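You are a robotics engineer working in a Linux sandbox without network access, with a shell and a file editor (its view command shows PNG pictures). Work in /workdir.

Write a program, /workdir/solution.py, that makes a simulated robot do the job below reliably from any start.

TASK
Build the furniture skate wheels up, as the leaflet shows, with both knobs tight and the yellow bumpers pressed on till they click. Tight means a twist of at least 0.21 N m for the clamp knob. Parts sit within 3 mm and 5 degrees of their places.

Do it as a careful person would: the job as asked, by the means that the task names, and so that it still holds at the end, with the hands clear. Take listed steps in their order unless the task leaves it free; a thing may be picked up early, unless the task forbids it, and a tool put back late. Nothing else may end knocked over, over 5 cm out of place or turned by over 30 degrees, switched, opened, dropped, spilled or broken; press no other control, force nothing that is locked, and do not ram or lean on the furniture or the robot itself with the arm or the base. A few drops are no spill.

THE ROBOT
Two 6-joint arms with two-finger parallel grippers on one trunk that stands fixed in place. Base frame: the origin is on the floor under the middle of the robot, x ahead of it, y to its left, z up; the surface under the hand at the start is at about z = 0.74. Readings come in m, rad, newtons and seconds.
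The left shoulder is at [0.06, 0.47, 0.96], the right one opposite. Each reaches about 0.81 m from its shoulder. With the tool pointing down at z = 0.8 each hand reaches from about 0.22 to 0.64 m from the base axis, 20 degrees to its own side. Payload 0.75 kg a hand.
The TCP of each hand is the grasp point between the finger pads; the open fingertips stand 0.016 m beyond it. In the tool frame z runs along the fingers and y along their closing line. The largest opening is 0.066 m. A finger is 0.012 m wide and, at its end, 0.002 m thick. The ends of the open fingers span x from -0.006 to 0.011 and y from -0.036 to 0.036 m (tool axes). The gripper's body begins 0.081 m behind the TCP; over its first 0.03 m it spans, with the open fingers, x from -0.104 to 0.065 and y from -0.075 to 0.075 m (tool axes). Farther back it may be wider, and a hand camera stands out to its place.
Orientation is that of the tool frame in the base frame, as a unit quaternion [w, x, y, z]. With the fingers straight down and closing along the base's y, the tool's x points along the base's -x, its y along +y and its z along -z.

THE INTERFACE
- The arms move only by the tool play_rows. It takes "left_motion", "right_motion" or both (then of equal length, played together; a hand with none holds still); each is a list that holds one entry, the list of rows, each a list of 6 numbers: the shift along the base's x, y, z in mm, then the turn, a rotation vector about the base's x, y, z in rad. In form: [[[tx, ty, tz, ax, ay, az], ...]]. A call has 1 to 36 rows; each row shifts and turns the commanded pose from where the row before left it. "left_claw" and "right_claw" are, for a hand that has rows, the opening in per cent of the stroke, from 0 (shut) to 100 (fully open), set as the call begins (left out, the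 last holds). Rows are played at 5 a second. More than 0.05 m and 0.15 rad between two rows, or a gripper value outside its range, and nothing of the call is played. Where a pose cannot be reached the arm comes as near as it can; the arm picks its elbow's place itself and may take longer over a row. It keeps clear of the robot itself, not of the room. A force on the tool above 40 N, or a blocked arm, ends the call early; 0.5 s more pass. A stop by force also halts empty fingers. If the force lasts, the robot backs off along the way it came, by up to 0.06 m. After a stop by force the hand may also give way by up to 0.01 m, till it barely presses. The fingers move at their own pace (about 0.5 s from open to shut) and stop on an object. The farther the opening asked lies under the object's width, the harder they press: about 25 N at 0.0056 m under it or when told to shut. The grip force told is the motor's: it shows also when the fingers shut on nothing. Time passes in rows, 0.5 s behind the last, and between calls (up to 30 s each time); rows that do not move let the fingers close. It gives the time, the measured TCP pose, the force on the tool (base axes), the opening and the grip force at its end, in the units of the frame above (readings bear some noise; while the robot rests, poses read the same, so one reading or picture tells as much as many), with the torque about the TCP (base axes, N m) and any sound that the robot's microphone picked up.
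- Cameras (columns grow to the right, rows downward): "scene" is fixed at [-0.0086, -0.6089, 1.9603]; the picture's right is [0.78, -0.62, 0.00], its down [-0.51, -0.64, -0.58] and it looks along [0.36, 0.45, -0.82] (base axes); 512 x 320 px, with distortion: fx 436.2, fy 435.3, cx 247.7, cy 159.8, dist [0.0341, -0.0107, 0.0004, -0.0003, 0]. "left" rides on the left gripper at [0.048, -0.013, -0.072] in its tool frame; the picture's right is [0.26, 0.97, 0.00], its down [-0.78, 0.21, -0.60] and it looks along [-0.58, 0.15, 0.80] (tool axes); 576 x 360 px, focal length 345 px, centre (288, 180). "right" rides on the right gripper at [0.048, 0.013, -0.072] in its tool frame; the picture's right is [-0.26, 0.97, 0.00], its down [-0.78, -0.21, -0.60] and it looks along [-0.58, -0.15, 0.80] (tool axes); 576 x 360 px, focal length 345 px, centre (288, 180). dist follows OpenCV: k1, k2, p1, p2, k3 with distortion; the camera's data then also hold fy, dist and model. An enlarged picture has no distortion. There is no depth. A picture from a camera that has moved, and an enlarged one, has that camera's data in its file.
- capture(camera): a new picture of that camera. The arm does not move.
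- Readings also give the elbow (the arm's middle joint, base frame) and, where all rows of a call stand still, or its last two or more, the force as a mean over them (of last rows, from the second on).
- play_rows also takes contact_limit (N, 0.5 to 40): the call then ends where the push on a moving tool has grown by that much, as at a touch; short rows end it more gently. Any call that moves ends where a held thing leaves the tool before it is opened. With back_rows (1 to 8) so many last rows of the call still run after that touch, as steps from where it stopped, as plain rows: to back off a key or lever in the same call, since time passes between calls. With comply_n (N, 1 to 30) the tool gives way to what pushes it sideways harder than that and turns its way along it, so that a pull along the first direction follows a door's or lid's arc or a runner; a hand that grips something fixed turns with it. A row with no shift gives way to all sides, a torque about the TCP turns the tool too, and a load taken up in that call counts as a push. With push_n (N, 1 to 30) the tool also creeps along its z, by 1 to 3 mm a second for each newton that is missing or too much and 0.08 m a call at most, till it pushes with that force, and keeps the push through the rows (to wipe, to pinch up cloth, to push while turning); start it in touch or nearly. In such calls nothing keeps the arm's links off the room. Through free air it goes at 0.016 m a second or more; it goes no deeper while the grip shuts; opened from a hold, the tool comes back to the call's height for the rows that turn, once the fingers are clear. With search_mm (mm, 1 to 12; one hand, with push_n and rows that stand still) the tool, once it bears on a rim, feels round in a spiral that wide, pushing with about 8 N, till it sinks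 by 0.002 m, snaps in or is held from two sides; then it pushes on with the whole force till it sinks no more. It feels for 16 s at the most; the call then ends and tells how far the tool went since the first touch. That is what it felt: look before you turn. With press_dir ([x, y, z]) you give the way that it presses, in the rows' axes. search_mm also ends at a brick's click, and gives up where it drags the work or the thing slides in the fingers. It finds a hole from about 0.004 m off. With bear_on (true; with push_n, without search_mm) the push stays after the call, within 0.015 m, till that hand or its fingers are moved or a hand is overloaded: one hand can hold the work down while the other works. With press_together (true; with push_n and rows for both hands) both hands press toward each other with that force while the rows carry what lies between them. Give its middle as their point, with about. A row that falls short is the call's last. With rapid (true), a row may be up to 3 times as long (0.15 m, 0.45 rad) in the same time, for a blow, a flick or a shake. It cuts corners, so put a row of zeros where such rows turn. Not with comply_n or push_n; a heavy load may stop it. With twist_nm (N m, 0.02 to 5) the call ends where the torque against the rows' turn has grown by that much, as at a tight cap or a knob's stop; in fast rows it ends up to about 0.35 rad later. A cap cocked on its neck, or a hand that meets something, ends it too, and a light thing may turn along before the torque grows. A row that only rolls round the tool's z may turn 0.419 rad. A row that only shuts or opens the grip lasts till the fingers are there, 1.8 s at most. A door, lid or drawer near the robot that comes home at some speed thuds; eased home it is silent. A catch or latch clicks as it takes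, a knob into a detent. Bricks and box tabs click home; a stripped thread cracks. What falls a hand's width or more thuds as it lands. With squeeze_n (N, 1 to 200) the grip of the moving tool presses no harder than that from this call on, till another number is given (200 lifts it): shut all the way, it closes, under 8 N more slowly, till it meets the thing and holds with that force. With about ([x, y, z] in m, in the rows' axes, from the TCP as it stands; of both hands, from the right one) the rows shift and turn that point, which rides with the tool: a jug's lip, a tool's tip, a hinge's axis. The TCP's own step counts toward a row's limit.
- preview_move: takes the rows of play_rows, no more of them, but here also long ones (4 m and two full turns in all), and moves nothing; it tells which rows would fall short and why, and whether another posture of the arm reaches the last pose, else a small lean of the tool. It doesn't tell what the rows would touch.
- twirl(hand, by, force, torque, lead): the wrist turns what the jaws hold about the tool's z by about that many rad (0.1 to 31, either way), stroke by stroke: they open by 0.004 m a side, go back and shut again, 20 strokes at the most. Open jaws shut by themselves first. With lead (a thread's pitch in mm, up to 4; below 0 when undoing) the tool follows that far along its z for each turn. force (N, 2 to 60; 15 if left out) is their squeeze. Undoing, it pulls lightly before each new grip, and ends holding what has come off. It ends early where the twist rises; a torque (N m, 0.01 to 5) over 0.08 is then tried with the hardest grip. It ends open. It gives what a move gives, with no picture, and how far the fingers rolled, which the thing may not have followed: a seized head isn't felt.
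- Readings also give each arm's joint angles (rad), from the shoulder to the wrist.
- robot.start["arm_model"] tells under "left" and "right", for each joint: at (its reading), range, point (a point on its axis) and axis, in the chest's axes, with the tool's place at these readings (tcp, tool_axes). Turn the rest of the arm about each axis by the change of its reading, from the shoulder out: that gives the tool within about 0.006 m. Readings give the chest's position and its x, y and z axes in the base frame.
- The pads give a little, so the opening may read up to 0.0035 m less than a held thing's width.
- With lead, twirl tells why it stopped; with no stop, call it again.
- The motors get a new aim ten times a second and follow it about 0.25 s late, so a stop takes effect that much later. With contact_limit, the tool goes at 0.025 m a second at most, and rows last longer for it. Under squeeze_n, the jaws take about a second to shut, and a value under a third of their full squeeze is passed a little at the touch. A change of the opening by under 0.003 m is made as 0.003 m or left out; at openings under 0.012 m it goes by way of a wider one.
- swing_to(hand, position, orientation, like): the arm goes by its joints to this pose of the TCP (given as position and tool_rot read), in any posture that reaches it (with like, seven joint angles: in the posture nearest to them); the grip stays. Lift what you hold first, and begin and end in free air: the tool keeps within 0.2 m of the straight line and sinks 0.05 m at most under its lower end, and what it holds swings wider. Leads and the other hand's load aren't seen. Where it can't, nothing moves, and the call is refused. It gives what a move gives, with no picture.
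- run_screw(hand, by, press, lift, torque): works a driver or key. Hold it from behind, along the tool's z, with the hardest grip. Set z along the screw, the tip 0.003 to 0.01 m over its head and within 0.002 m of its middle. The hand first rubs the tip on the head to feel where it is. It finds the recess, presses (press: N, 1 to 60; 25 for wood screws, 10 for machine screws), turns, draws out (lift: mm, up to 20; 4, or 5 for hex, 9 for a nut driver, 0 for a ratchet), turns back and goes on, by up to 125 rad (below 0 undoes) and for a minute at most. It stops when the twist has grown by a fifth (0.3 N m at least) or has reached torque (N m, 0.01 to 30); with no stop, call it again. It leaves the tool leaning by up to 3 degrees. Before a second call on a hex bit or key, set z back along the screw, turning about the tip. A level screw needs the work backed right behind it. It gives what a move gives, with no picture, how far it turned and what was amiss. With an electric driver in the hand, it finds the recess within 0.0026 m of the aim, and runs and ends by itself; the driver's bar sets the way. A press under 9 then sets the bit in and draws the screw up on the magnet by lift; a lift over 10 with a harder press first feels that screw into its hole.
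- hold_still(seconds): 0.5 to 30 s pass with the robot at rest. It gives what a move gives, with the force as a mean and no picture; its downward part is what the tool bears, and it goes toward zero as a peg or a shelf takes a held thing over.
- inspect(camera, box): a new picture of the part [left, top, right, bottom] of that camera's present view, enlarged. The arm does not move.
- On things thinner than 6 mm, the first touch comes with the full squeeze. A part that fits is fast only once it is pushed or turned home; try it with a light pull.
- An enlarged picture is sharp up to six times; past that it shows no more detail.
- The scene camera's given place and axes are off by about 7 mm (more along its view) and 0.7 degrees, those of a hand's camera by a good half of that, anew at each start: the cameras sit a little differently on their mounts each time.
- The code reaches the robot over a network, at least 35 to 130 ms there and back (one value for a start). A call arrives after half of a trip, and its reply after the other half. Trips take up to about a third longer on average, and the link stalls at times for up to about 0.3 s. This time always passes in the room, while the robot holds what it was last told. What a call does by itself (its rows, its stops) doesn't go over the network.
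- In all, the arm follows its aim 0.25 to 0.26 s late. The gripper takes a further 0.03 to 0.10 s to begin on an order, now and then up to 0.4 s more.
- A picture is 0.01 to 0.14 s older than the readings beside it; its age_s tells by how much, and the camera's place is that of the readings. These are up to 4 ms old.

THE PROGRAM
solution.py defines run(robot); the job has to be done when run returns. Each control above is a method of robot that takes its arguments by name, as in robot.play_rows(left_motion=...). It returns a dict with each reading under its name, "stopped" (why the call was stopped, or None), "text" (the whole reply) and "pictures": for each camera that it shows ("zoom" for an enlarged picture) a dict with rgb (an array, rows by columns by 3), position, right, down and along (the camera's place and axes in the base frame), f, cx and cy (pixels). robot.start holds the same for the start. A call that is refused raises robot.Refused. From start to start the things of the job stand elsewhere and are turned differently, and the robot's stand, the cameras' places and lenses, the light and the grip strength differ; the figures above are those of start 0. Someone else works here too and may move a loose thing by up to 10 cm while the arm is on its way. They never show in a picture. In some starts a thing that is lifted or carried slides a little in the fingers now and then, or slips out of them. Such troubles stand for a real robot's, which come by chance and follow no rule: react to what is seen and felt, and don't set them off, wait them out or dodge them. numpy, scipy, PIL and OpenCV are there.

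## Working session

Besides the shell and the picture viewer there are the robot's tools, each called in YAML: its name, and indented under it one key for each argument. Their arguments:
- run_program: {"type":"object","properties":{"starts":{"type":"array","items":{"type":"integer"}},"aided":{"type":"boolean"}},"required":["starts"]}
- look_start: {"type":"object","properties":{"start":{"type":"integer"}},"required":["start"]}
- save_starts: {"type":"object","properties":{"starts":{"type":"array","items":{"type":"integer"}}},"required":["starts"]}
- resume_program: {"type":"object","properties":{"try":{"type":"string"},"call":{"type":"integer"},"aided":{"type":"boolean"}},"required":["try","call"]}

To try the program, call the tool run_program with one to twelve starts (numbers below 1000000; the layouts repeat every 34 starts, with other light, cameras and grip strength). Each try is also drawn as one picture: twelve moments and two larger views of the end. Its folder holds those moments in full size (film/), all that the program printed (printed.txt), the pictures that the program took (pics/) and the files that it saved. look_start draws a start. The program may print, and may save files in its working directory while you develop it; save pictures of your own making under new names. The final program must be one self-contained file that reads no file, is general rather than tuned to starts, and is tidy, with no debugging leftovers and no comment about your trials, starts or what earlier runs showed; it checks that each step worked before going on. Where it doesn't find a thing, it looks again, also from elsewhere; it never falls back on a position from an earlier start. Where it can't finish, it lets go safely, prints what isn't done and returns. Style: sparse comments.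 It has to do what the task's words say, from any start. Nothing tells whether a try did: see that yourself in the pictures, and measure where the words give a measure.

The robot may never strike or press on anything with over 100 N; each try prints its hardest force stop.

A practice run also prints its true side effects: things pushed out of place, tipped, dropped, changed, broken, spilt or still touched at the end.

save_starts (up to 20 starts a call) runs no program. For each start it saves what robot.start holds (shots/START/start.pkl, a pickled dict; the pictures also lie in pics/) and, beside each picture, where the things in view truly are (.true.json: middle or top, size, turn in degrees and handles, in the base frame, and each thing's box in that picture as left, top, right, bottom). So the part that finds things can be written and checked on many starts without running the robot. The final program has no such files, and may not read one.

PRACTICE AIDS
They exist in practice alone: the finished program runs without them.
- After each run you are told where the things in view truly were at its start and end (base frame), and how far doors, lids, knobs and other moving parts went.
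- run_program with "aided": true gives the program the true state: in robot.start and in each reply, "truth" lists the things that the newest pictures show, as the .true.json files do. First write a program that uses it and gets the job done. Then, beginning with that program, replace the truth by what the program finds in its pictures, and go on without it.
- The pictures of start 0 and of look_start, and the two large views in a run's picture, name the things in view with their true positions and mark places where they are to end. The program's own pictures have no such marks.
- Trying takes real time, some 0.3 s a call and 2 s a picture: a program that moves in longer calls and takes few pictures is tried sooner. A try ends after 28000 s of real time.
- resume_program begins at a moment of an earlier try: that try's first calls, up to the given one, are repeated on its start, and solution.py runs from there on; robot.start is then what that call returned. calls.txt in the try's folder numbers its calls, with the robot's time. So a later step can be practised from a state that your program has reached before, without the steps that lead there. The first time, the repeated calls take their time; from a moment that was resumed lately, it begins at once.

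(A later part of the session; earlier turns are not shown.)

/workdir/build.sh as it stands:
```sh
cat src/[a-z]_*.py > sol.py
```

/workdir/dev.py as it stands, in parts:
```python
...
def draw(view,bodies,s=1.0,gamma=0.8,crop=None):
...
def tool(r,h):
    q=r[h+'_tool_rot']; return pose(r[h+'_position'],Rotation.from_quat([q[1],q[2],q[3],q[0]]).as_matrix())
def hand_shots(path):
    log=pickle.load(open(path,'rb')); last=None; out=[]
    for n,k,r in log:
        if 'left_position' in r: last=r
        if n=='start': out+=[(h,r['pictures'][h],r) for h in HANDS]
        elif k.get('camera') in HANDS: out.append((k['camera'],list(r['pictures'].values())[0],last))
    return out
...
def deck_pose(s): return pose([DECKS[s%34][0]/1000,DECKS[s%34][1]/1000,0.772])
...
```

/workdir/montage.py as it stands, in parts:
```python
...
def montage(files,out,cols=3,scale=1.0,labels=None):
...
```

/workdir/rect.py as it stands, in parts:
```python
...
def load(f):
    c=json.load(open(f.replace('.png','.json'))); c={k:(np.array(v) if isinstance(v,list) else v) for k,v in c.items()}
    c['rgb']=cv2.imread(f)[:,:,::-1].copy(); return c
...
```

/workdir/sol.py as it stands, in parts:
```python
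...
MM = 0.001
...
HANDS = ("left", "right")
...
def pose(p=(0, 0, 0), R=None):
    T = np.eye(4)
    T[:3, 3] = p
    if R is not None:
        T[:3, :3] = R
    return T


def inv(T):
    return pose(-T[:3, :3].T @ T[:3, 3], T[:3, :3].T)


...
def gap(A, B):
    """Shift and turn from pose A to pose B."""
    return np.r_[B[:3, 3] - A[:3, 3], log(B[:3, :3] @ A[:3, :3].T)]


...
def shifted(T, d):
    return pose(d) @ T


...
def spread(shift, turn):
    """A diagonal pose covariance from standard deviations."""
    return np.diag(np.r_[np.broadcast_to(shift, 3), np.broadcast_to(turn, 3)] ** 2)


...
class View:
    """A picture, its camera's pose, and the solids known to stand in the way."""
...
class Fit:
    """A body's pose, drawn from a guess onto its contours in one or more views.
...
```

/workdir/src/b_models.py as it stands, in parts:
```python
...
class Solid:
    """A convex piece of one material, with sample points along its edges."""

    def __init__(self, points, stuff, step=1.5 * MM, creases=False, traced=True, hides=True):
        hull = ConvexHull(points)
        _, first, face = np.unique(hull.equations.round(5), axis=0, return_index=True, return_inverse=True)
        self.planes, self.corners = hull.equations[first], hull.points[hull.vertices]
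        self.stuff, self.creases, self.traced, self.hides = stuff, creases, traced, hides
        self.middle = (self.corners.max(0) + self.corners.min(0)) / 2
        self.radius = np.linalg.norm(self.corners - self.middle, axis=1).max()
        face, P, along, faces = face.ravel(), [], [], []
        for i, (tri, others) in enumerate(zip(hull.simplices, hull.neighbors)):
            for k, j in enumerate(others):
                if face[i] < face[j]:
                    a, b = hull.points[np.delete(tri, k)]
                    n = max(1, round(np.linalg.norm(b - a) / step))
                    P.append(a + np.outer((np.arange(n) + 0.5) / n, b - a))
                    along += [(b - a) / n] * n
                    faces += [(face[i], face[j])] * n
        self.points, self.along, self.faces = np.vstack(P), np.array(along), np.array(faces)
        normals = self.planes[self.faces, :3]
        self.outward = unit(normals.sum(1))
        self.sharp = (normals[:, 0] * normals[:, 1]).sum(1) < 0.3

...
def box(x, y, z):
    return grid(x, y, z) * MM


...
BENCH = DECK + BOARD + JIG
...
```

```bash
cd /workdir; cat dev.py exlib.py exp.py montage.py rect.py truths.py
```

```text
from sol import *
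import pickle,json,glob
from montage import montage
np.set_printoptions(precision=2,suppress=True,linewidth=200)
def draw(view,bodies,s=1.0,gamma=0.8,crop=None):
    im=(255*(view.rgb/255)**gamma).astype(np.uint8)[:,:,::-1]
    o=np.zeros(2)
    if crop is not None:
        x0,y0,x1,y1=[int(c) for c in crop]; x0=max(x0,0);y0=max(y0,0); im=im[y0:y1,x0:x1]; o=np.array([x0,y0])
    im=cv2.resize(im,None,fx=s,fy=s,interpolation=cv2.INTER_CUBIC)
    for k,b in enumerate(bodies):
        Q,n,w,st=view.outline(b[0],b[1])
        col=b[2] if len(b)>2 else [(0,255,0),(255,0,255),(255,255,0),(0,0,255)][k%4]
        for u in (view.project(apply(b[1],Q))+0.5-o)*s-0.5: cv2.circle(im,(int(u[0]*16),int(u[1]*16)),int(10 if s>1.4 else 6),col,-1,cv2.LINE_AA,4)
    return im
def tool(r,h):
    q=r[h+'_tool_rot']; return pose(r[h+'_position'],Rotation.from_quat([q[1],q[2],q[3],q[0]]).as_matrix())
def hand_shots(path):
    log=pickle.load(open(path,'rb')); last=None; out=[]
    for n,k,r in log:
        if 'left_position' in r: last=r
        if n=='start': out+=[(h,r['pictures'][h],r) for h in HANDS]
        elif k.get('camera') in HANDS: out.append((k['camera'],list(r['pictures'].values())[0],last))
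    return out
DECKS={**{s:(535,-20) for s in (0,1,9,13,19,20,25,31,32,33)},**{s:(535,30) for s in (2,10,14)},**{s:(585,30) for s in (3,7,11,15,16,22,26,28,29,30)},**{s:(535,-70) for s in (4,5,8,12,17,18,24)},6:(635,80),21:(585,-20),27:(585,-20),23:(535,-120)}
def deck_pose(s): return pose([DECKS[s%34][0]/1000,DECKS[s%34][1]/1000,0.772])
from scipy.spatial import cKDTree
def tune(make,params,items,free=None,rounds=4,reach=3,cov=None,sig=1.0,pose_prior=None,verbose=True):
    """items: list of [view,T,(extra)] ; make(params,extra)->solids. Joint fit of the shape parameters and poses."""
    free=free or list(params); cov=spread(0.01,0.1) if cov is None else cov
    for rnd in range(rounds):
        H=np.eye(len(free))/sig**2*0.05; g=np.zeros(len(free)); cache={}; tot=0;sq=0;sh=[]
        for it in items:
            v,T=it[:2]; ex=it[2] if len(it)>2 else None
            if ex not in cache: cache[ex]=[make(params,ex)]+[make({**params,k:params[k]+0.3},ex) for k in free]
            S=cache[ex]
            guess=T if pose_prior is None else it[3]
            f=Fit([v],S[0],T,cov,reaches=(reach+2,reach,2)); it[1]=T=f.T; sh.append(f.share)
            Q,n,w,st=v.outline(S[0],T)
            if len(Q)<10: continue
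            P=apply(T,Q); uv=v.project(P); off,clear=v.edges(uv,n,st,reach)
            w=w*clear/(1+(off/1.5)**2)**2
            Jp=np.array([((v.project(apply(twist(np.eye(6)[i]*1e-5,T[:3,3]),P))-uv)*n).sum(1)/1e-5 for i in range(6)]).T
            Js=[]
            for S2 in S[1:]:
                Q2,n2,_,_=v.outline(S2,T); uv2=v.project(apply(T,Q2))
                d,j=cKDTree(np.c_[Q2*1000,n2*8]).query(np.c_[Q*1000,n*8])
                Js.append(np.where(d<3,((uv2[j]-uv)*n2[j]).sum(1),0)/0.3)
            Js=np.array(Js).T
            Pi=np.linalg.inv(cov); A=(Jp.T*w)@Jp+Pi; B=(Jp.T*w)@Js; gp=(Jp.T*w)@off
            if pose_prior is not None: gp=gp+Pi@gap(T,guess)
            H+=(Js.T*w)@Js-B.T@np.linalg.solve(A,B); g+=(Js.T*w)@off-B.T@np.linalg.solve(A,gp)
            tot+=w.sum(); sq+=(w*off**2).sum()
        d=np.linalg.solve(H,g)
        for k,x in zip(free,d): params[k]+=float(np.clip(x,-1.5,1.5))
        if verbose and rnd in(0,rounds-1): print('rms %.2f share %.2f'%((sq/tot)**.5,np.mean(sh)),' '.join(f'{k}={params[k]:.2f}±{s:.2f}' for k,s in zip(free,np.sqrt(np.diag(np.linalg.inv(H))))))
    return params

import pickle
np.set_printoptions(precision=1, suppress=True, linewidth=200)
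class Bot:
    def __init__(s,robot):
        s.r=robot; s.last=robot.start; s.log=[('start',{},robot.start)]
        s.ch={h:Chain(robot.start['arm_model'][h],[0,0,0.96]) for h in HANDS}
        s.qc={h:s.q(h) for h in HANDS}
    def call(s,name,**k):
        r=getattr(s.r,name)(**k)
        if 'left_position' in r: s.last=r
        s.log.append((name,dict(k,qc=dict(s.qc)),r))
        odd=[l for l in r['text'].split('\n') if not l.startswith(('left_','right_','time','chest','left joints','right joints')) and 'times; it' not in l and name=='play_rows']
        if odd or r['stopped']: print('!',r['stopped'],odd)
        return r
    def T(s,h):
        q=s.last[h+'_tool_rot']; return pose(s.last[h+'_position'],Rotation.from_quat([q[1],q[2],q[3],q[0]]).as_matrix())
    def q(s,h): return np.array(s.last[h+'_joint angles'])[s.ch[h].real]*s.ch[h].signs
    def go(s,rapid=False,extra={},**goals):
        Q={h:(g if g.ndim==1 else s.ch[h].joints(g)) for h,g in goals.items()}
        for h in Q:
            if (Q[h]<s.ch[h].limits[:,0]).any() or (Q[h]>s.ch[h].limits[:,1]).any() or s.ch[h].stretch(s.ch[h].tool(Q[h]))>0.603: print('LIMIT',h,Q[h]/DEG)
        for n in range(1,37):
            rows={}
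            for h in Q:
                Ts=[s.ch[h].tool(s.qc[h]+(Q[h]-s.qc[h])*i/n) for i in range(n+1)]
                rows[h]=np.array([gap(a,b) for a,b in zip(Ts,Ts[1:])])
            if all(np.linalg.norm(r[:,:3],axis=1).max()<0.045 and np.linalg.norm(r[:,3:],axis=1).max()<(0.4 if rapid else 0.145) for r in rows.values()): break
        s.qc.update(Q)
        k={h+'_motion':[(rows[h]*[1000,1000,1000,1,1,1]).tolist()] for h in rows}
        if rapid: k['rapid']=True
        return s.call('play_rows',**k,**extra)
    def save(s): pickle.dump(s.log,open('log.pkl','wb'))
def run(robot):
    b=Bot(robot); D=np.array([0.585,0.03,0.772]); pi=np.pi
    def cap(*hs):
        for h in hs or HANDS: b.call('capture',camera=h)
    def zoom(h,box): b.call('inspect',camera=h,box=box)
    def A(sy,d,head,tilt,roll): return aim(D+np.array([d[0],d[1]*sy,d[2]])*MM,-sy*head*DEG,tilt*DEG,roll)
    b.go(left=aim([0.42,0.3,1.0],0,0),right=aim([0.42,-0.3,1.0],0,0))
    b.go(True,left=A(1,(-100,230,200),0,20,pi),right=A(-1,(-100,230,200),0,20,pi)); cap()
    b.go(left=A(1,(-50,300,200),0,30,pi),right=A(-1,(-50,300,200),0,30,pi)); cap()
    b.go(left=A(1,(0,150,150),0,45,pi),right=A(-1,(0,150,150),0,55,pi)); cap()
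    b.go(left=A(1,(-40,120,90),0,35,pi),right=A(-1,(-40,120,90),0,45,pi)); cap()
    b.go(right=A(-1,(-50,300,200),0,30,pi))
    for d,head,tilt in (((64,85,50),10,48),((64,85,85),10,55),((-64,85,50),0,25),((-64,85,80),0,30),((0,85,45),0,30),((0,85,70),0,35),((87,137,35),20,42),((-87,137,35),0,15),((-64,85,50),0,25),((64,85,50),10,48)):
        b.go(left=A(1,d,head,tilt,pi)); cap('left')
        if d==(87,137,35): zoom('left',[192,120,384,240])
    b.go(left=A(1,(-50,300,200),0,30,pi))
    b.go(True,left=A(1,(-50,300,200),0,30,0))
    b.go(left=A(1,(-50,150,60),40,45,0)); 
    b.go(left=A(1,(-40,135,25),40,35,0)); cap('left'); zoom('left',[192,0,384,120])
    b.go(left=A(1,(-100,190,60),70,35,0)); cap('left'); zoom('left',[144,0,432,180])
    b.save()
import sys, numpy as np, cv2
def montage(files,out,cols=3,scale=1.0,labels=None):
    ims=[cv2.imread(f) if isinstance(f,str) else f for f in files]
    h=max(i.shape[0] for i in ims); w=max(i.shape[1] for i in ims)
    rows=(len(ims)+cols-1)//cols
    M=np.zeros((rows*h,cols*w,3),np.uint8)
    for k,i in enumerate(ims):
        r,c=divmod(k,cols); M[r*h:r*h+i.shape[0],c*w:c*w+i.shape[1]]=i
        lab=labels[k] if labels else (files[k][-24:] if isinstance(files[k],str) else '')
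        cv2.putText(M,str(lab),(c*w+3,r*h+14),0,0.45,(0,255,0),1)
    if scale!=1: M=cv2.resize(M,None,fx=scale,fy=scale,interpolation=cv2.INTER_AREA if scale<1 else cv2.INTER_CUBIC)
    cv2.imwrite(out,M)
if __name__=='__main__':
    montage(sys.argv[4:],sys.argv[1],int(sys.argv[2]),float(sys.argv[3]))
import json,cv2,numpy as np
def load(f):
    c=json.load(open(f.replace('.png','.json'))); c={k:(np.array(v) if isinstance(v,list) else v) for k,v in c.items()}
    c['rgb']=cv2.imread(f)[:,:,::-1].copy(); return c
def proj(c,P):
    d=np.asarray(P)-c['position']; z=d@c['along']
    return np.stack([c['cx']+c['f']*(d@c['right'])/z,c['cy']+c['f']*(d@c['down'])/z],-1)
def rect(c,x0,x1,y0,y1,z,res):
    X,Y=np.meshgrid(np.arange(x1,x0,-res),np.arange(y1,y0,-res),indexing='ij')
    uv=proj(c,np.stack([X,Y,X*0+z],-1)).astype(np.float32)-0.5
    return cv2.remap(c['rgb'],uv[...,0],uv[...,1],cv2.INTER_CUBIC)
import json,sys
for s in map(int,sys.argv[1:]):
    seen={}
    for c in ['scene','left','right']:
        for t in json.load(open(f'shots/{s}/pics/000_{c}.true.json'))['things']:
            if 'yaw' in t: seen[(t['name'],tuple(t['centre']))]=t
    print('--',s)
    by={}
    for (n,c),t in sorted(seen.items()):
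        by.setdefault(n,[]).append(f"({c[0]*1000:.0f},{c[1]*1000:.0f},{c[2]*1000:.0f} y{t['yaw']:.0f}"+(f" t{t['tilt']}" if t['tilt'] else '')+")")
    for n in by: print('  ',n[:12],' '.join(by[n]))
```

View /workdir/start0/pics/000_scene.png

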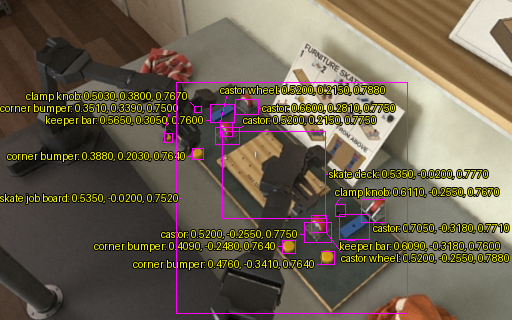

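```bash
cd /workdir; cat t.py; ls runs/008_start11/pics runs/007_start4/pics runs/005_start11/pics; python3 truths.py 0 1 2 3 4 5 6 7 8 9 10 11 12 13 14 15 16; cat shots/0/pics/000_scene.true.json | head -c 2500
```

```text
from dev import *
def make(p,w):
    out=[]
    for s in (-1,1):
        pts=[(p['x0'],0,16),(p['x1'],0,16),(p['x0'],p['t0'],16),(p['x1'],p['t0'],16),(p['X0'],0,-60),(p['X1'],0,-60),(p['X0'],p['t1'],-60),(p['X1'],p['t1'],-60)]
        P=np.array(pts,float); P[:,1]=s*(P[:,1]+w/2+p['dy']+p['sk']*(P[:,2]<0))
        S=Solid(P*MM,'black',1.5*MM); k=S.points[:,2]>-0.022
        for a in ('points','along','faces','outward','sharp'): setattr(S,a,getattr(S,a)[k])
        out.append(S)
    return out
V=[]
for s in range(36):
    d=pickle.load(open(f'shots/{s}/start.pkl','rb'))
    for h in HANDS: V.append((View(d['pictures'][h]),tool(d,h)))
for dy in (0,-1.5):
    p=dict(x0=-4,x1=6,t0=1.7,X0=-26,X1=26,t1=24,dy=dy,sk=7)
    items=[]
    for v,T in V:
        f=max((Fit([v],make(p,66),T@pose(np.array(o)*MM),spread(0.004,0.004),v.T[:3,3],reaches=(24,12,8,5,3)) for o in [(0,0,0),(0,0,5),(0,0,-5)]),key=lambda f:f.share)
        items.append([v,f.T,66,T])
    tune(make,p,items,['x0','t0','X0','X1','t1','sk'],rounds=6,cov=spread(0.004,0.001),reach=4)
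    G=np.array([np.r_[apply(inv(it[3]),it[1][:3,3])*1000,log(it[3][:3,:3].T@it[1][:3,:3])/DEG] for it in items]); print(G[::2].mean(0),G[1::2].mean(0),G.std(0),abs(G).max(0))
runs/005_start11/pics:
000_left.json
000_left.png
000_right.json
000_right.png
000_scene.json
000_scene.png
006_right.json
006_right.png
008_right.json
008_right.png
010_right.json
010_right.png
011_zoom.json
011_zoom.png
014_right.json
014_right.png
016_right.json
016_right.png
017_zoom.json
017_zoom.png
019_right.json
019_right.png
022_right.json
022_right.png
023_zoom.json
023_zoom.png
025_left.json
025_left.png
026_zoom.json
026_zoom.png

runs/007_start4/pics:
000_left.json
000_left.png
000_right.json
000_right.png
000_scene.json
000_scene.png
002_scene.json
002_scene.png
003_zoom.json
003_zoom.png
004_zoom.json
004_zoom.png
005_zoom.json
005_zoom.png
007_left.json
007_left.png
008_right.json
008_right.png
010_left.json
010_left.png
011_right.json
011_right.png
014_right.json
014_right.png
016_right.json
016_right.png
019_right.json
019_right.png

runs/008_start11/pics:
000_left.json
000_left.png
000_right.json
000_right.png
000_scene.json
000_scene.png
004_left.json
004_left.png
005_right.json
005_right.png
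007_left.json
007_left.png
008_right.json
008_right.png
010_left.json
010_left.png
011_right.json
011_right.png
013_left.json
013_left.png
014_right.json
014_right.png
018_left.json
018_left.png
020_left.json
020_left.png
022_left.json
022_left.png
024_left.json
024_left.png
027_left.json
027_left.png
029_left.json
029_left.png
031_left.json
031_left.png
032_zoom.json
032_zoom.png
034_left.json
034_left.png
037_left.json
037_left.png
039_left.json
039_left.png
045_left.json
045_left.png
046_zoom.json
046_zoom.png
049_left.json
049_left.png
050_zoom.json
050_zoom.png
-- 0
   castor (520,-255,775 y-90) (520,215,775 y-90) (660,281,775 y97) (705,-318,771 y1 t22)
   clamp knob (503,380,767 y-155) (611,-255,767 y125)
   corner bumpe (351,339,750 y42) (388,203,764 y-142) (409,-248,764 y-58) (476,-341,764 y85)
   keeper bar (565,305,760 y-90) (609,-318,760 y-93)
   skate deck (535,-20,777 y-90)
   skate job bo (535,-20,752 y-90)
-- 1
   castor (520,-255,775 y-90) (520,215,775 y-90) (647,-332,775 y-104) (654,250,775 y108)
   clamp knob (597,-410,767 y86) (667,321,767 y-139)
   corner bumpe (357,-333,750 y144) (364,352,757 y-180 t27) (398,215,764 y-145) (430,-245,764 y90)
   keeper bar (514,-395,760 y73) (562,375,760 y71)
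   skate deck (535,-20,777 y-90)
   skate job bo (535,-20,752 y-90)
-- 2
   castor (520,265,775 y-90) (664,-351,775 y160) (670,-252,775 y152) (700,297,773 y-132 t18)
   clamp knob (564,395,767 y41) (592,-333,767 y1)
   corner bumpe (350,-289,750 y-93) (354,254,750 y172) (360,328,750 y-60) (418,-210,764 y-30)
   keeper bar (501,-337,760 y-156) (641,437,760 y9)
   skate deck (535,30,777 y-90)
   skate job bo (535,30,752 y-90)
-- 3
   castor (570,-205,775 y-90) (570,265,775 y-90) (623,-282,775 y-3) (645,294,775 y173)
   clamp knob (698,-269,767 y107) (727,362,767 y74)
   corner bumpe (449,-294,764 y57) (456,260,764 y82) (490,411,764 y36) (494,-383,764 y92)
   keeper bar (633,-422,756 y67 t19) (691,456,760 y-112)
   skate deck (585,30,777 y-90)
   skate job bo (585,30,752 y-90)
-- 4
   castor (520,-305,775 y-90) (520,165,775 y-90) (520,324,775 y24) (621,-321,775 y-80)
   clamp knob (596,-460,767 y-30) (646,301,767 y-96)
   corner bumpe (360,-308,757 y98 t87) (398,212,764 y-54) (430,-295,764 y90) (430,155,764 y90)
   keeper bar (673,-435,760 y157) (680,168,760 y8)
   skate deck (535,-70,777 y-90)
   skate job bo (535,-70,752 y-90)
-- 5
   castor (520,-305,775 y-90) (520,165,775 y-90) (630,-305,775 y-90) (630,165,775 y-90)
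   clamp knob (512,-483,767 y-163) (533,359,767 y-115)
   corner bumpe (347,-317,750 y29) (400,170,764 y147) (405,-439,764 y-102) (485,265,764 y108)
   keeper bar (647,-489,760 y-47) (663,233,760 y-86)
   skate deck (535,-70,777 y-90)
-- 6
   castor (604,-359,775 y-84) (620,-155,775 y-90) (620,315,775 y-90) (779,427,775 y60)
   clamp knob (635,511,767 y122) (730,-297,767 y-7)
   corner bumpe (432,322,750 y143) (493,-152,764 y165) (535,-299,764 y-169) (539,434,764 y4)
   keeper bar (665,405,760 y-90) (698,-227,760 y75)
-- 7
   castor (562,278,775 y3) (570,-205,775 y-90) (587,491,771 y140 t14) (680,-205,775 y-90)
   clamp knob (567,-382,767 y145) (674,438,767 y-27)
   corner bumpe (439,-327,764 y90) (480,-195,764 y90) (480,255,764 y90) (481,384,764 y-29)
   keeper bar (677,-305,760 y12) (704,351,760 y51)
   skate deck (585,30,777 y-90)
   skate job bo (585,30,752 y-90)
-- 8
   castor (520,-305,775 y-90) (520,165,775 y-90) (657,-327,775 y25) (686,197,775 y-48)
   clamp knob (609,251,767 y-153) (666,-470,767 y-64)
   corner bumpe (349,212,750 y-21) (430,155,764 y90) (437,-482,764 y-166) (442,-328,764 y37)
   keeper bar (565,-395,760 y-90) (653,342,760 y84)
   skate deck (535,-70,777 y-90)
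   skate job bo (535,-70,752 y-90)
-- 9
   castor (512,212,775 y-145) (520,-255,775 y-90) (630,215,775 y-90) (704,-348,772 y-20 t18)
   clamp knob (533,-434,767 y87) (620,397,767 y-158)
   corner bumpe (354,-321,750 y-123) (361,342,750 y-135) (430,-245,764 y90) (430,205,764 y90)
   keeper bar (604,-271,760 y156) (624,315,760 y167)
   skate deck (535,-20,777 y-90)
   skate job bo (535,-20,752 y-90)
-- 10
   castor (515,279,775 y-171) (542,467,775 y-167) (546,-213,775 y86) (667,-249,775 y2)
   clamp knob (531,-361,767 y177) (675,387,767 y92)
   corner bumpe (342,-206,750 y-60) (347,332,750 y55) (392,261,764 y63) (466,-347,764 y-66)
   keeper bar (565,355,760 y-90) (663,-383,760 y148)
   skate deck (535,30,777 y-90)
   skate job bo (535,30,752 y-90)
-- 11
   castor (570,-205,775 y-90) (570,265,775 y-90) (723,300,775 y65) (736,-252,775 y162)
   clamp knob (555,446,767 y-4) (672,-445,755 y14 t90)
   corner bumpe (457,-304,764 y180) (480,-195,764 y90) (493,273,764 y47) (503,360,764 y-14)
   keeper bar (637,-295,760 y99) (658,479,758 y177 t15)
   skate deck (585,30,777 y-90)
   skate job bo (585,30,752 y-90)
-- 12
   castor (514,-317,775 y-173) (520,165,775 y-90) (595,-373,775 y-172) (634,326,775 y171)
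   clamp knob (610,187,767 y12) (678,-427,767 y-47)
   corner bumpe (357,202,750 y97) (423,-312,764 y132) (430,155,764 y90) (452,-391,764 y-175)
   keeper bar (645,-513,759 y-58 t21) (701,211,755 y8 t27)
-- 13
   castor (520,-255,775 y-90) (520,215,775 y-90) (630,-255,775 y-90) (630,215,775 y-90)
   clamp knob (515,-370,767 y-102) (523,315,767 y71)
   corner bumpe (340,227,750 y140) (347,-335,750 y19) (402,-255,764 y-84) (430,205,764 y90)
   keeper bar (613,-342,760 y73) (697,310,758 y130 t16)
   skate deck (535,-20,777 y-90)
-- 14
   castor (520,265,775 y-90) (549,-373,775 y7) (582,359,775 y-83) (685,-307,775 y-30)
   clamp knob (565,446,767 y153) (620,-455,755 y-176 t90)
   corner bumpe (356,-188,750 y142) (369,271,758 y-9 t36) (381,332,764 y-135) (383,-271,764 y115)
   keeper bar (580,-241,760 y-179) (651,365,760 y3)
   skate deck (535,30,777 y-90)
   skate job bo (535,30,752 y-90)
-- 15
   castor (570,-205,775 y-90) (570,265,775 y-90) (728,352,775 y37) (731,-295,775 y55)
   clamp knob (672,-375,767 y132) (705,443,767 y87)
   corner bumpe (411,-267,757 y88 t90) (436,367,764 y110) (448,-209,764 y117) (495,450,764 y-160)
   keeper bar (601,-375,760 y-6) (644,364,760 y-15)
   skate deck (585,30,777 y-90)
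   skate job bo (585,30,752 y-90)
-- 16
   castor (570,265,775 y-90) (585,-206,775 y8) (680,-205,775 y-90) (718,409,775 y155)
   clamp knob (599,-339,767 y39) (607,378,767 y110)
   corner bumpe (385,-188,750 y78) (480,255,764 y90) (505,337,764 y-156) (517,-313,764 y-163)
   keeper bar (680,297,760 y14) (716,-299,760 y-84)
   skate deck (585,30,777 y-90)
   skate job bo (585,30,752 y-90)
{"time_s": 0.0, "things": [{"name": "castor", "centre": [0.52, 0.215, 0.775], "size": [0.058, 0.06, 0.043], "yaw": -90.0, "tilt": 0, "foot_top_z": [0.754, 0.797], "box": [215, 127, 239, 144]}, {"name": "castor", "centre": [0.66, 0.281, 0.775], "size": [0.058, 0.06, 0.043], "yaw": 97.0, "tilt": 0, "foot_top_z": [0.754, 0.797], "box": [235, 99, 258, 114]}, {"name": "castor", "centre": [0.52, -0.255, 0.775], "size": [0.058, 0.06, 0.043], "yaw": -90.0, "tilt": 0, "foot_top_z": [0.754, 0.797], "box": [304, 222, 331, 242]}, {"name": "castor", "centre": [0.705, -0.318, 0.771], "size": [0.058, 0.06, 0.043], "yaw": 1.0, "tilt": 22, "foot_top_z": [0.74, 0.802], "box": [361, 199, 385, 222]}, {"name": "keeper bar", "centre": [0.565, 0.305, 0.76], "size": [0.032, 0.092, 0.012], "yaw": -90.0, "tilt": 0, "foot_top_z": [0.754, 0.766], "box": [210, 104, 234, 122]}, {"name": "keeper bar", "centre": [0.609, -0.318, 0.76], "size": [0.032, 0.092, 0.012], "yaw": -93.0, "tilt": 0, "foot_top_z": [0.754, 0.766], "box": [339, 214, 369, 239]}, {"name": "corner bumper", "centre": [0.388, 0.203, 0.764], "size": [0.035, 0.035, 0.02], "yaw": -142.0, "tilt": 0, "foot_top_z": [0.754, 0.774], "box": [192, 148, 203, 159]}, {"name": "corner bumper", "centre": [0.351, 0.339, 0.75], "size": [0.035, 0.035, 0.02], "yaw": 42.0, "tilt": 0, "foot_top_z": [0.74, 0.76], "box": [164, 133, 172, 142]}, {"name": "corner bumper", "centre":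 [0.409, -0.248, 0.764], "size": [0.035, 0.035, 0.02], "yaw": -58.0, "tilt": 0, "foot_top_z": [0.754, 0.774], "box": [282, 240, 295, 253]}, {"name": "corner bumper", "centre": [0.476, -0.341, 0.764], "size": [0.035, 0.035, 0.02], "yaw": 85.0, "tilt": 0, "foot_top_z": [0.754, 0.774], "box": [321, 251, 334, 264]}, {"name": "clamp knob", "centre": [0.503, 0.38, 0.767], "size": [0.032, 0.032, 0.026], "yaw": -155.0, "tilt": 0, "foot_top_z": [0.754, 0.78], "box": [194, 106, 201, 112]}, {"name": "clamp knob", "centre": [0.611, -0.255, 0.767], "size": [0.032, 0.032, 0.026], "yaw": 125.0, "tilt": 0, "foot_top_z": [0.754, 0.78], "box": [335, 204, 345, 216]}, {"name": "castor wheel", "centre": [0.52, -0.255, 0.788], "moves": "turns", "axis": [-1.0, 0.0, 0.0], "pivot": [0.52, -0.255, 0.788], "now": -0.0, "shut_open": [0.0, 360.0], "box": [311, 215, 326, 232]}, {"name": "castor wheel", "centre": [0.52, 0.215, 0.788], "moves": "turns", "axis": [-1.0, 0.0, 0.0], "pivot": [0.52, 0.215, 0.788], "now": -0.0, "shut_open": [0.0, 360.0], "box": [220, 122, 232, 136]}, {"name": "skate deck", "
```

```bash
cd /workdir; P=runs/008_start11/pics; python3 montage.py v/m.png 3 1.0 $P/004_left.png $P/007_left.png $P/008_right.png $P/010_left.png $P/013_left.png $P/018_left.png $P/022_left.png $P/027_left.png $P/031_left.png; python3 truths.py 17 18 19 20 21 22 23 24 25 26 27 28 29 30 31 32 33 | grep -v skate
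```

```text
-- 17
   castor (520,-305,775 y-90) (520,165,775 y-90) (656,-457,775 y85) (706,205,771 y-17 t18)
   clamp knob (593,-333,767 y-23) (632,318,767 y134)
   corner bumpe (359,-292,750 y-52) (403,220,764 y173) (480,-384,764 y-147) (498,363,764 y-75)
   keeper bar (537,-465,760 y2) (554,236,760 y-87)
-- 18
   castor (520,165,775 y-90) (568,-312,775 y6) (641,366,775 y-67) (665,-414,775 y77)
   clamp knob (592,-380,767 y11) (675,263,767 y-37)
   corner bumpe (360,247,750 y1) (430,-295,764 y90) (480,-397,764 y-52) (497,360,764 y-119)
   keeper bar (513,-493,760 y-178) (620,178,760 y-149)
-- 19
   castor (518,235,775 y32) (571,-268,775 y133) (641,-458,775 y173) (685,287,775 y112)
   clamp knob (541,394,767 y113) (642,-368,767 y-93)
   corner bumpe (330,-298,750 y-59) (409,204,764 y32) (452,366,764 y-48) (453,-248,764 y79)
   keeper bar (537,-472,756 y113 t19) (609,309,760 y170)
-- 20
   castor (504,223,775 y-129) (520,-255,775 y-90) (661,364,775 y-178) (667,-373,775 y-31)
   clamp knob (550,355,767 y-5) (566,-346,767 y125)
   corner bumpe (334,-302,750 y166) (345,311,750 y-18) (453,-241,764 y122) (483,399,764 y56)
   keeper bar (607,226,760 y109) (612,-267,760 y-116)
-- 21
   castor (570,-255,775 y-90) (575,227,775 y-123) (704,-268,775 y65) (709,329,775 y172)
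   clamp knob (566,-410,767 y119) (635,412,767 y-154)
   corner bumpe (395,291,750 y-169) (409,-262,757 y101 t87) (463,-408,764 y13) (480,205,764 y90)
   keeper bar (668,-458,760 y179) (708,236,760 y-75)
-- 22
   castor (551,264,775 y163) (570,-205,775 y-90) (680,-205,775 y-90) (715,360,775 y-94)
   clamp knob (692,425,767 y168) (701,-271,767 y5)
   corner bumpe (409,348,750 y176) (452,-206,764 y-153) (467,-334,764 y-146) (480,255,764 y90)
   keeper bar (554,463,760 y92) (619,-333,760 y-62)
-- 23
   castor (520,115,775 y-90) (532,-354,775 y93) (595,309,775 y-82) (630,-355,775 y-90)
   clamp knob (669,198,767 y48) (670,-437,767 y96)
   corner bumpe (355,-403,757 y104 t87) (439,-342,764 y90) (446,101,764 y-27) (485,260,764 y-134)
   keeper bar (608,209,760 y-177) (656,-535,760 y-104)
-- 24
   castor (500,382,773 y137 t17) (520,165,775 y-90) (563,-345,775 y176) (684,-334,775 y-45)
   clamp knob (594,-486,767 y-169) (621,326,767 y-128)
   corner bumpe (339,166,750 y-111) (404,191,764 y-129) (418,-319,764 y38) (483,-405,764 y159)
   keeper bar (579,-418,760 y106) (622,246,760 y-49)
-- 25
   castor (507,227,775 y142) (533,349,775 y-169) (630,-255,775 y-90) (646,-342,775 y-50)
   clamp knob (588,-419,767 y-42) (655,368,767 y15)
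   corner bumpe (341,236,750 y137) (390,-254,764 y-63) (401,-335,764 y-148) (430,205,764 y90)
   keeper bar (503,-396,760 y-154) (629,310,760 y90)
-- 26
   castor (570,-205,775 y-90) (570,265,775 y-90) (662,-217,775 y109) (751,352,773 y-128 t18)
   clamp knob (575,-346,767 y-142) (712,423,767 y-177)
   corner bumpe (396,-191,750 y-51) (437,-352,764 y-1) (445,264,764 y145) (484,402,764 y74)
   keeper bar (559,413,760 y14) (675,-350,760 y170)
-- 27
   castor (564,247,775 y156) (603,381,775 y-133) (653,-257,775 y43) (727,-345,775 y177)
   clamp knob (656,-419,767 y-17) (706,400,767 y178)
   corner bumpe (442,-379,764 y-167) (453,-246,764 y-53) (460,234,764 y59) (510,408,764 y67)
   keeper bar (582,-468,758 y155 t15) (728,321,760 y101)
-- 28
   castor (565,331,775 y-44) (570,-205,775 y-90) (685,425,775 y179) (708,-219,775 y32)
   clamp knob (556,420,767 y157) (677,-408,767 y133)
   corner bumpe (406,-254,750 y45) (445,379,764 y131) (497,-190,764 y-67) (534,254,764 y156)
   keeper bar (561,-351,760 y158) (687,320,760 y-100)
-- 29
   castor (570,265,775 y-90) (651,264,775 y-75) (680,-205,775 y-90) (711,-384,775 y-153)
   clamp knob (581,-216,767 y-36) (655,420,767 y-139)
   corner bumpe (382,319,750 y152) (407,243,757 y-97 t87) (509,-390,764 y-90) (532,-288,764 y-69)
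   keeper bar (555,377,760 y34) (752,-290,757 y-124 t14)
-- 30
   castor (570,-205,775 y-90) (570,265,775 y-90) (725,-288,775 y-80) (736,315,775 y92)
   clamp knob (600,468,767 y-132) (678,-360,767 y-146)
   corner bumpe (410,-284,750 y156) (419,-185,758 y114 t38) (492,272,764 y63) (509,379,764 y-179)
   keeper bar (615,-295,760 y-90) (723,419,760 y-158)
-- 31
   castor (520,215,775 y-90) (531,-270,775 y177) (630,-255,775 y-90) (674,262,775 y3)
   clamp knob (484,-473,754 y13 t5) (594,402,767 y-91)
   corner bumpe (411,228,764 y-111) (422,391,764 y61) (430,-245,764 y90) (468,-386,764 y163)
   keeper bar (515,428,758 y9 t15) (638,-368,760 y-131)
-- 32
   castor (529,239,775 y-14) (573,-443,775 y-26) (667,-331,775 y160) (707,257,772 y126 t15)
   clamp knob (500,-423,767 y-8) (543,369,767 y106)
   corner bumpe (346,-307,750 y-142) (394,-248,764 y-75) (441,341,764 y-53) (465,411,764 y150)
   keeper bar (643,-439,760 y-179) (653,362,760 y-47)
-- 33
   castor (520,-255,775 y-90) (520,215,775 y-90) (661,-277,775 y-62) (704,299,772 y107 t18)
   clamp knob (602,-451,767 y128) (664,378,767 y6)
   corner bumpe (346,237,750 y77) (430,-245,764 y90) (435,-379,764 y179) (462,390,764 y-107)
   keeper bar (506,-408,760 y12) (565,305,760 y-90)
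```

View /workdir/v/m.png

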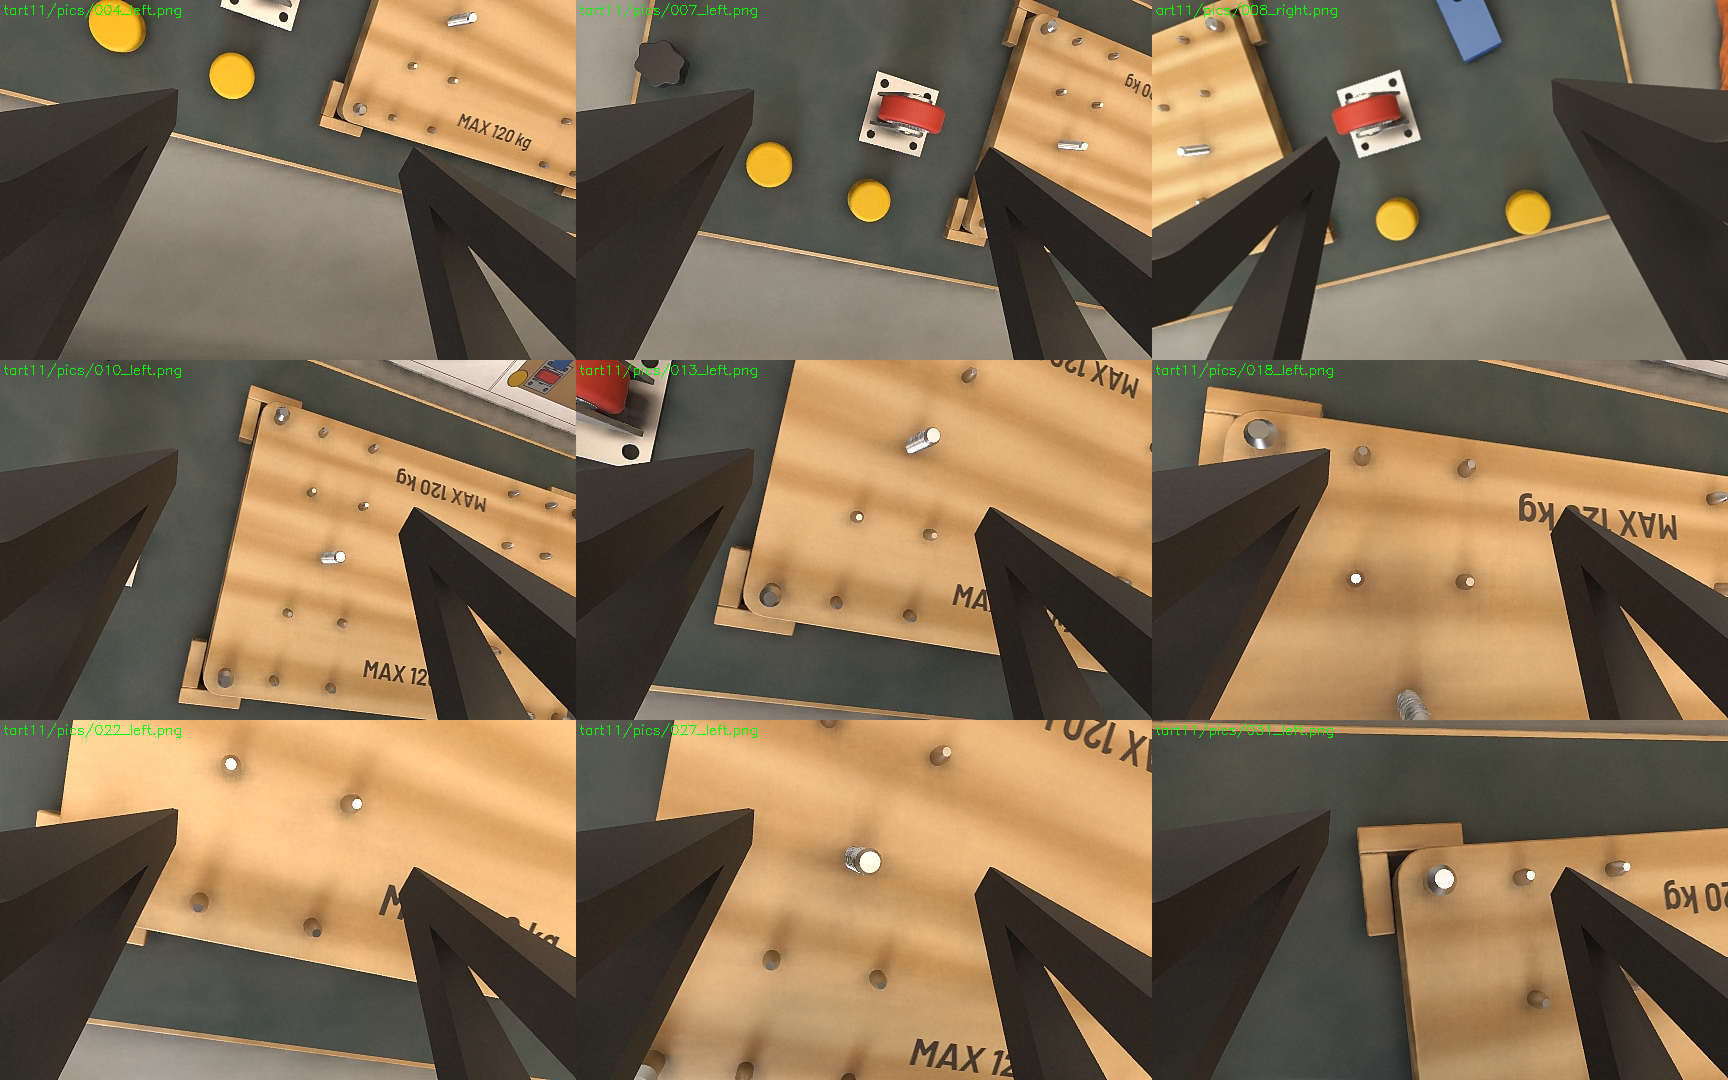

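```bash
cd /workdir; cat >> src/b_models.py <<'EOF'


def fingers(width):
    """Both fingers in the tool's frame; only their ends are traced."""
    pair = []
    for s in (-1, 1):
        end, root = box((-1.9, 8.1), (0, 1.8), [16]), box((-27.8, 24.2), (7.1, 33.8), [-60])
        pair.append(Solid((np.vstack([end, root]) + (0, width / 2, 0)) * (1, s, 1), "black",
                          where=lambda P: P[:, 2] > -22 * MM))
    return pair
EOF
python3 - <<'EOF'
s=open('/workdir/src/b_models.py').read()
s=s.replace('creases=False, traced=True, hides=True):','creases=False, traced=True, hides=True, where=None):')
s=s.replace('''        self.points, self.along, self.faces = np.vstack(P), np.array(along), np.array(faces)
''','''        keep = where(np.vstack(P)) if where else slice(None)
        self.points, self.along, self.faces = np.vstack(P)[keep], np.array(along)[keep], np.array(faces)[keep]
''')
open('/workdir/src/b_models.py','w').write(s)
EOF
sh build.sh
cat >> dev.py <<'EOF'
def mount_of(start,h):
    v=View(start['pictures'][h]); T=tool(start,h); F=fingers(start[h+'_gripper_width'])
    f=max((Fit([v],F,T@pose(np.array(o)*MM),spread(0.004,0.004),v.T[:3,3],reaches=(24,12,8,5,3)) for o in [(0,0,0),(0,0,5),(0,0,-5)]),key=lambda f:f.share)
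    return inv(f.T)@v.T
def bench_views(path,s,hands=HANDS,skip_start=True):
    log=pickle.load(open(path,'rb')); M={h:mount_of(log[0][2],h) for h in HANDS}; out=[]
    for h,shot,r in hand_shots(path)[2 if skip_start else 0:]:
        if h not in hands: continue
        T=tool(r,h); v=View(shot,T@M[h]); v.screens=[(fingers(r[h+'_gripper_width']+0.0005),T)]
        out.append((h,v,r))
    return out,M
EOF
cat > t.py <<'EOF'
from dev import *
import time
V,M=bench_views('runs/008_start11/log.pkl',11)
D=deck_pose(11); ims=[]; res=[]
for h,v,r in V:
    t=time.time(); best=None
    for o in [(0,0,0),(10,0,0),(-10,0,0),(0,10,0),(0,-10,0),(7,7,0),(-7,7,0),(7,-7,0),(-7,-7,0)]:
        f=Fit([v],BENCH,shifted(D,np.array(o)*MM),spread(0.008,0.03),tool(r,h)[:3,3],reaches=(30,18,10,6,3,2))
        if best is None or f.count>best.count: best=f
    print(h,'%.2f %.0f'%(best.share,best.count),gap(best.T,D)*[1000,1000,1000,57,57,57],'%.1fs'%(time.time()-t))
    res.append(best.T); ims.append(draw(v,[(BENCH,best.T)]))
pickle.dump(res,open('v/res8.pkl','wb'))
montage(ims[:12],'v/m.png',3); montage(ims[12:],'v/m2.png',3)
EOF
python3 t.py
```

```text
left 0.87 157 [ 11.09 -16.8   16.11  -2.71  -0.51   2.13] 0.8s
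right 0.89 160 [10.21 -3.5  -2.98  0.14  1.06 -2.3 ] 0.8s
left 0.82 158 [ 16.73 -15.82  25.39  -3.71  -1.76   2.18] 0.9s
right 0.79 130 [11.91  0.07  2.59  0.67  0.36 -2.18] 0.9s
left 0.81 239 [ -3.97 -17.54  12.17  -4.93  -1.17   1.05] 1.4s
right 0.78 200 [ 6.72  0.76 -0.21  1.31 -1.91 -2.03] 1.2s
left 0.80 195 [ -1.97 -12.12   9.79  -4.2    0.63   1.41] 1.0s
right 0.78 180 [ 6.46 -3.26 -1.02  1.16 -0.04 -2.35] 0.9s
left 0.74 172 [-5.68 -9.57  7.48 -4.87 -1.24  0.9 ] 0.7s
left 0.88 219 [ -8.61 -10.86   5.88  -4.9   -0.54   0.39] 0.9s
left 0.86 139 [-0.99 -6.7   5.5  -4.21  0.95  2.09] 0.6s
left 0.90 159 [-2.55 -9.36  4.86 -4.11  1.06  1.72] 0.7s
left 0.61 40 [-2.56 -8.8   3.38 -2.34 -0.89  1.14] 0.6s
left 0.55 40 [-2.85 -9.18  2.03 -2.02  0.21  1.27] 0.6s
left 0.85 171 [ 3.97 -7.61 13.12 -4.51 -2.25  2.27] 0.7s
left 0.26 14 [-0.21 -5.73  2.51 -0.09 -0.25 -0.11] 0.4s
left 0.64 82 [ 2.75 -5.11  5.44 -1.62  0.9   1.26] 0.6s
left 0.86 139 [-0.79 -7.18  4.12 -3.94  1.73  1.89] 0.6s
left 0.75 171 [-5.11 -9.71  8.59 -5.11 -0.73  0.71] 0.7s
left 0.75 126 [ 9.42  4.34 14.9  -3.44 -1.04  2.92] 0.9s
left 0.15 2 [ 8.41 -5.62 -0.32  0.08 -0.09  0.03] 0.2s
left 0.72 191 [21.56 13.7   5.05 -0.97 -0.9   5.  ] 1.5s
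left 0.68 56 [21.32 11.55  5.18 -1.36 -0.76  4.68] 0.5s
```

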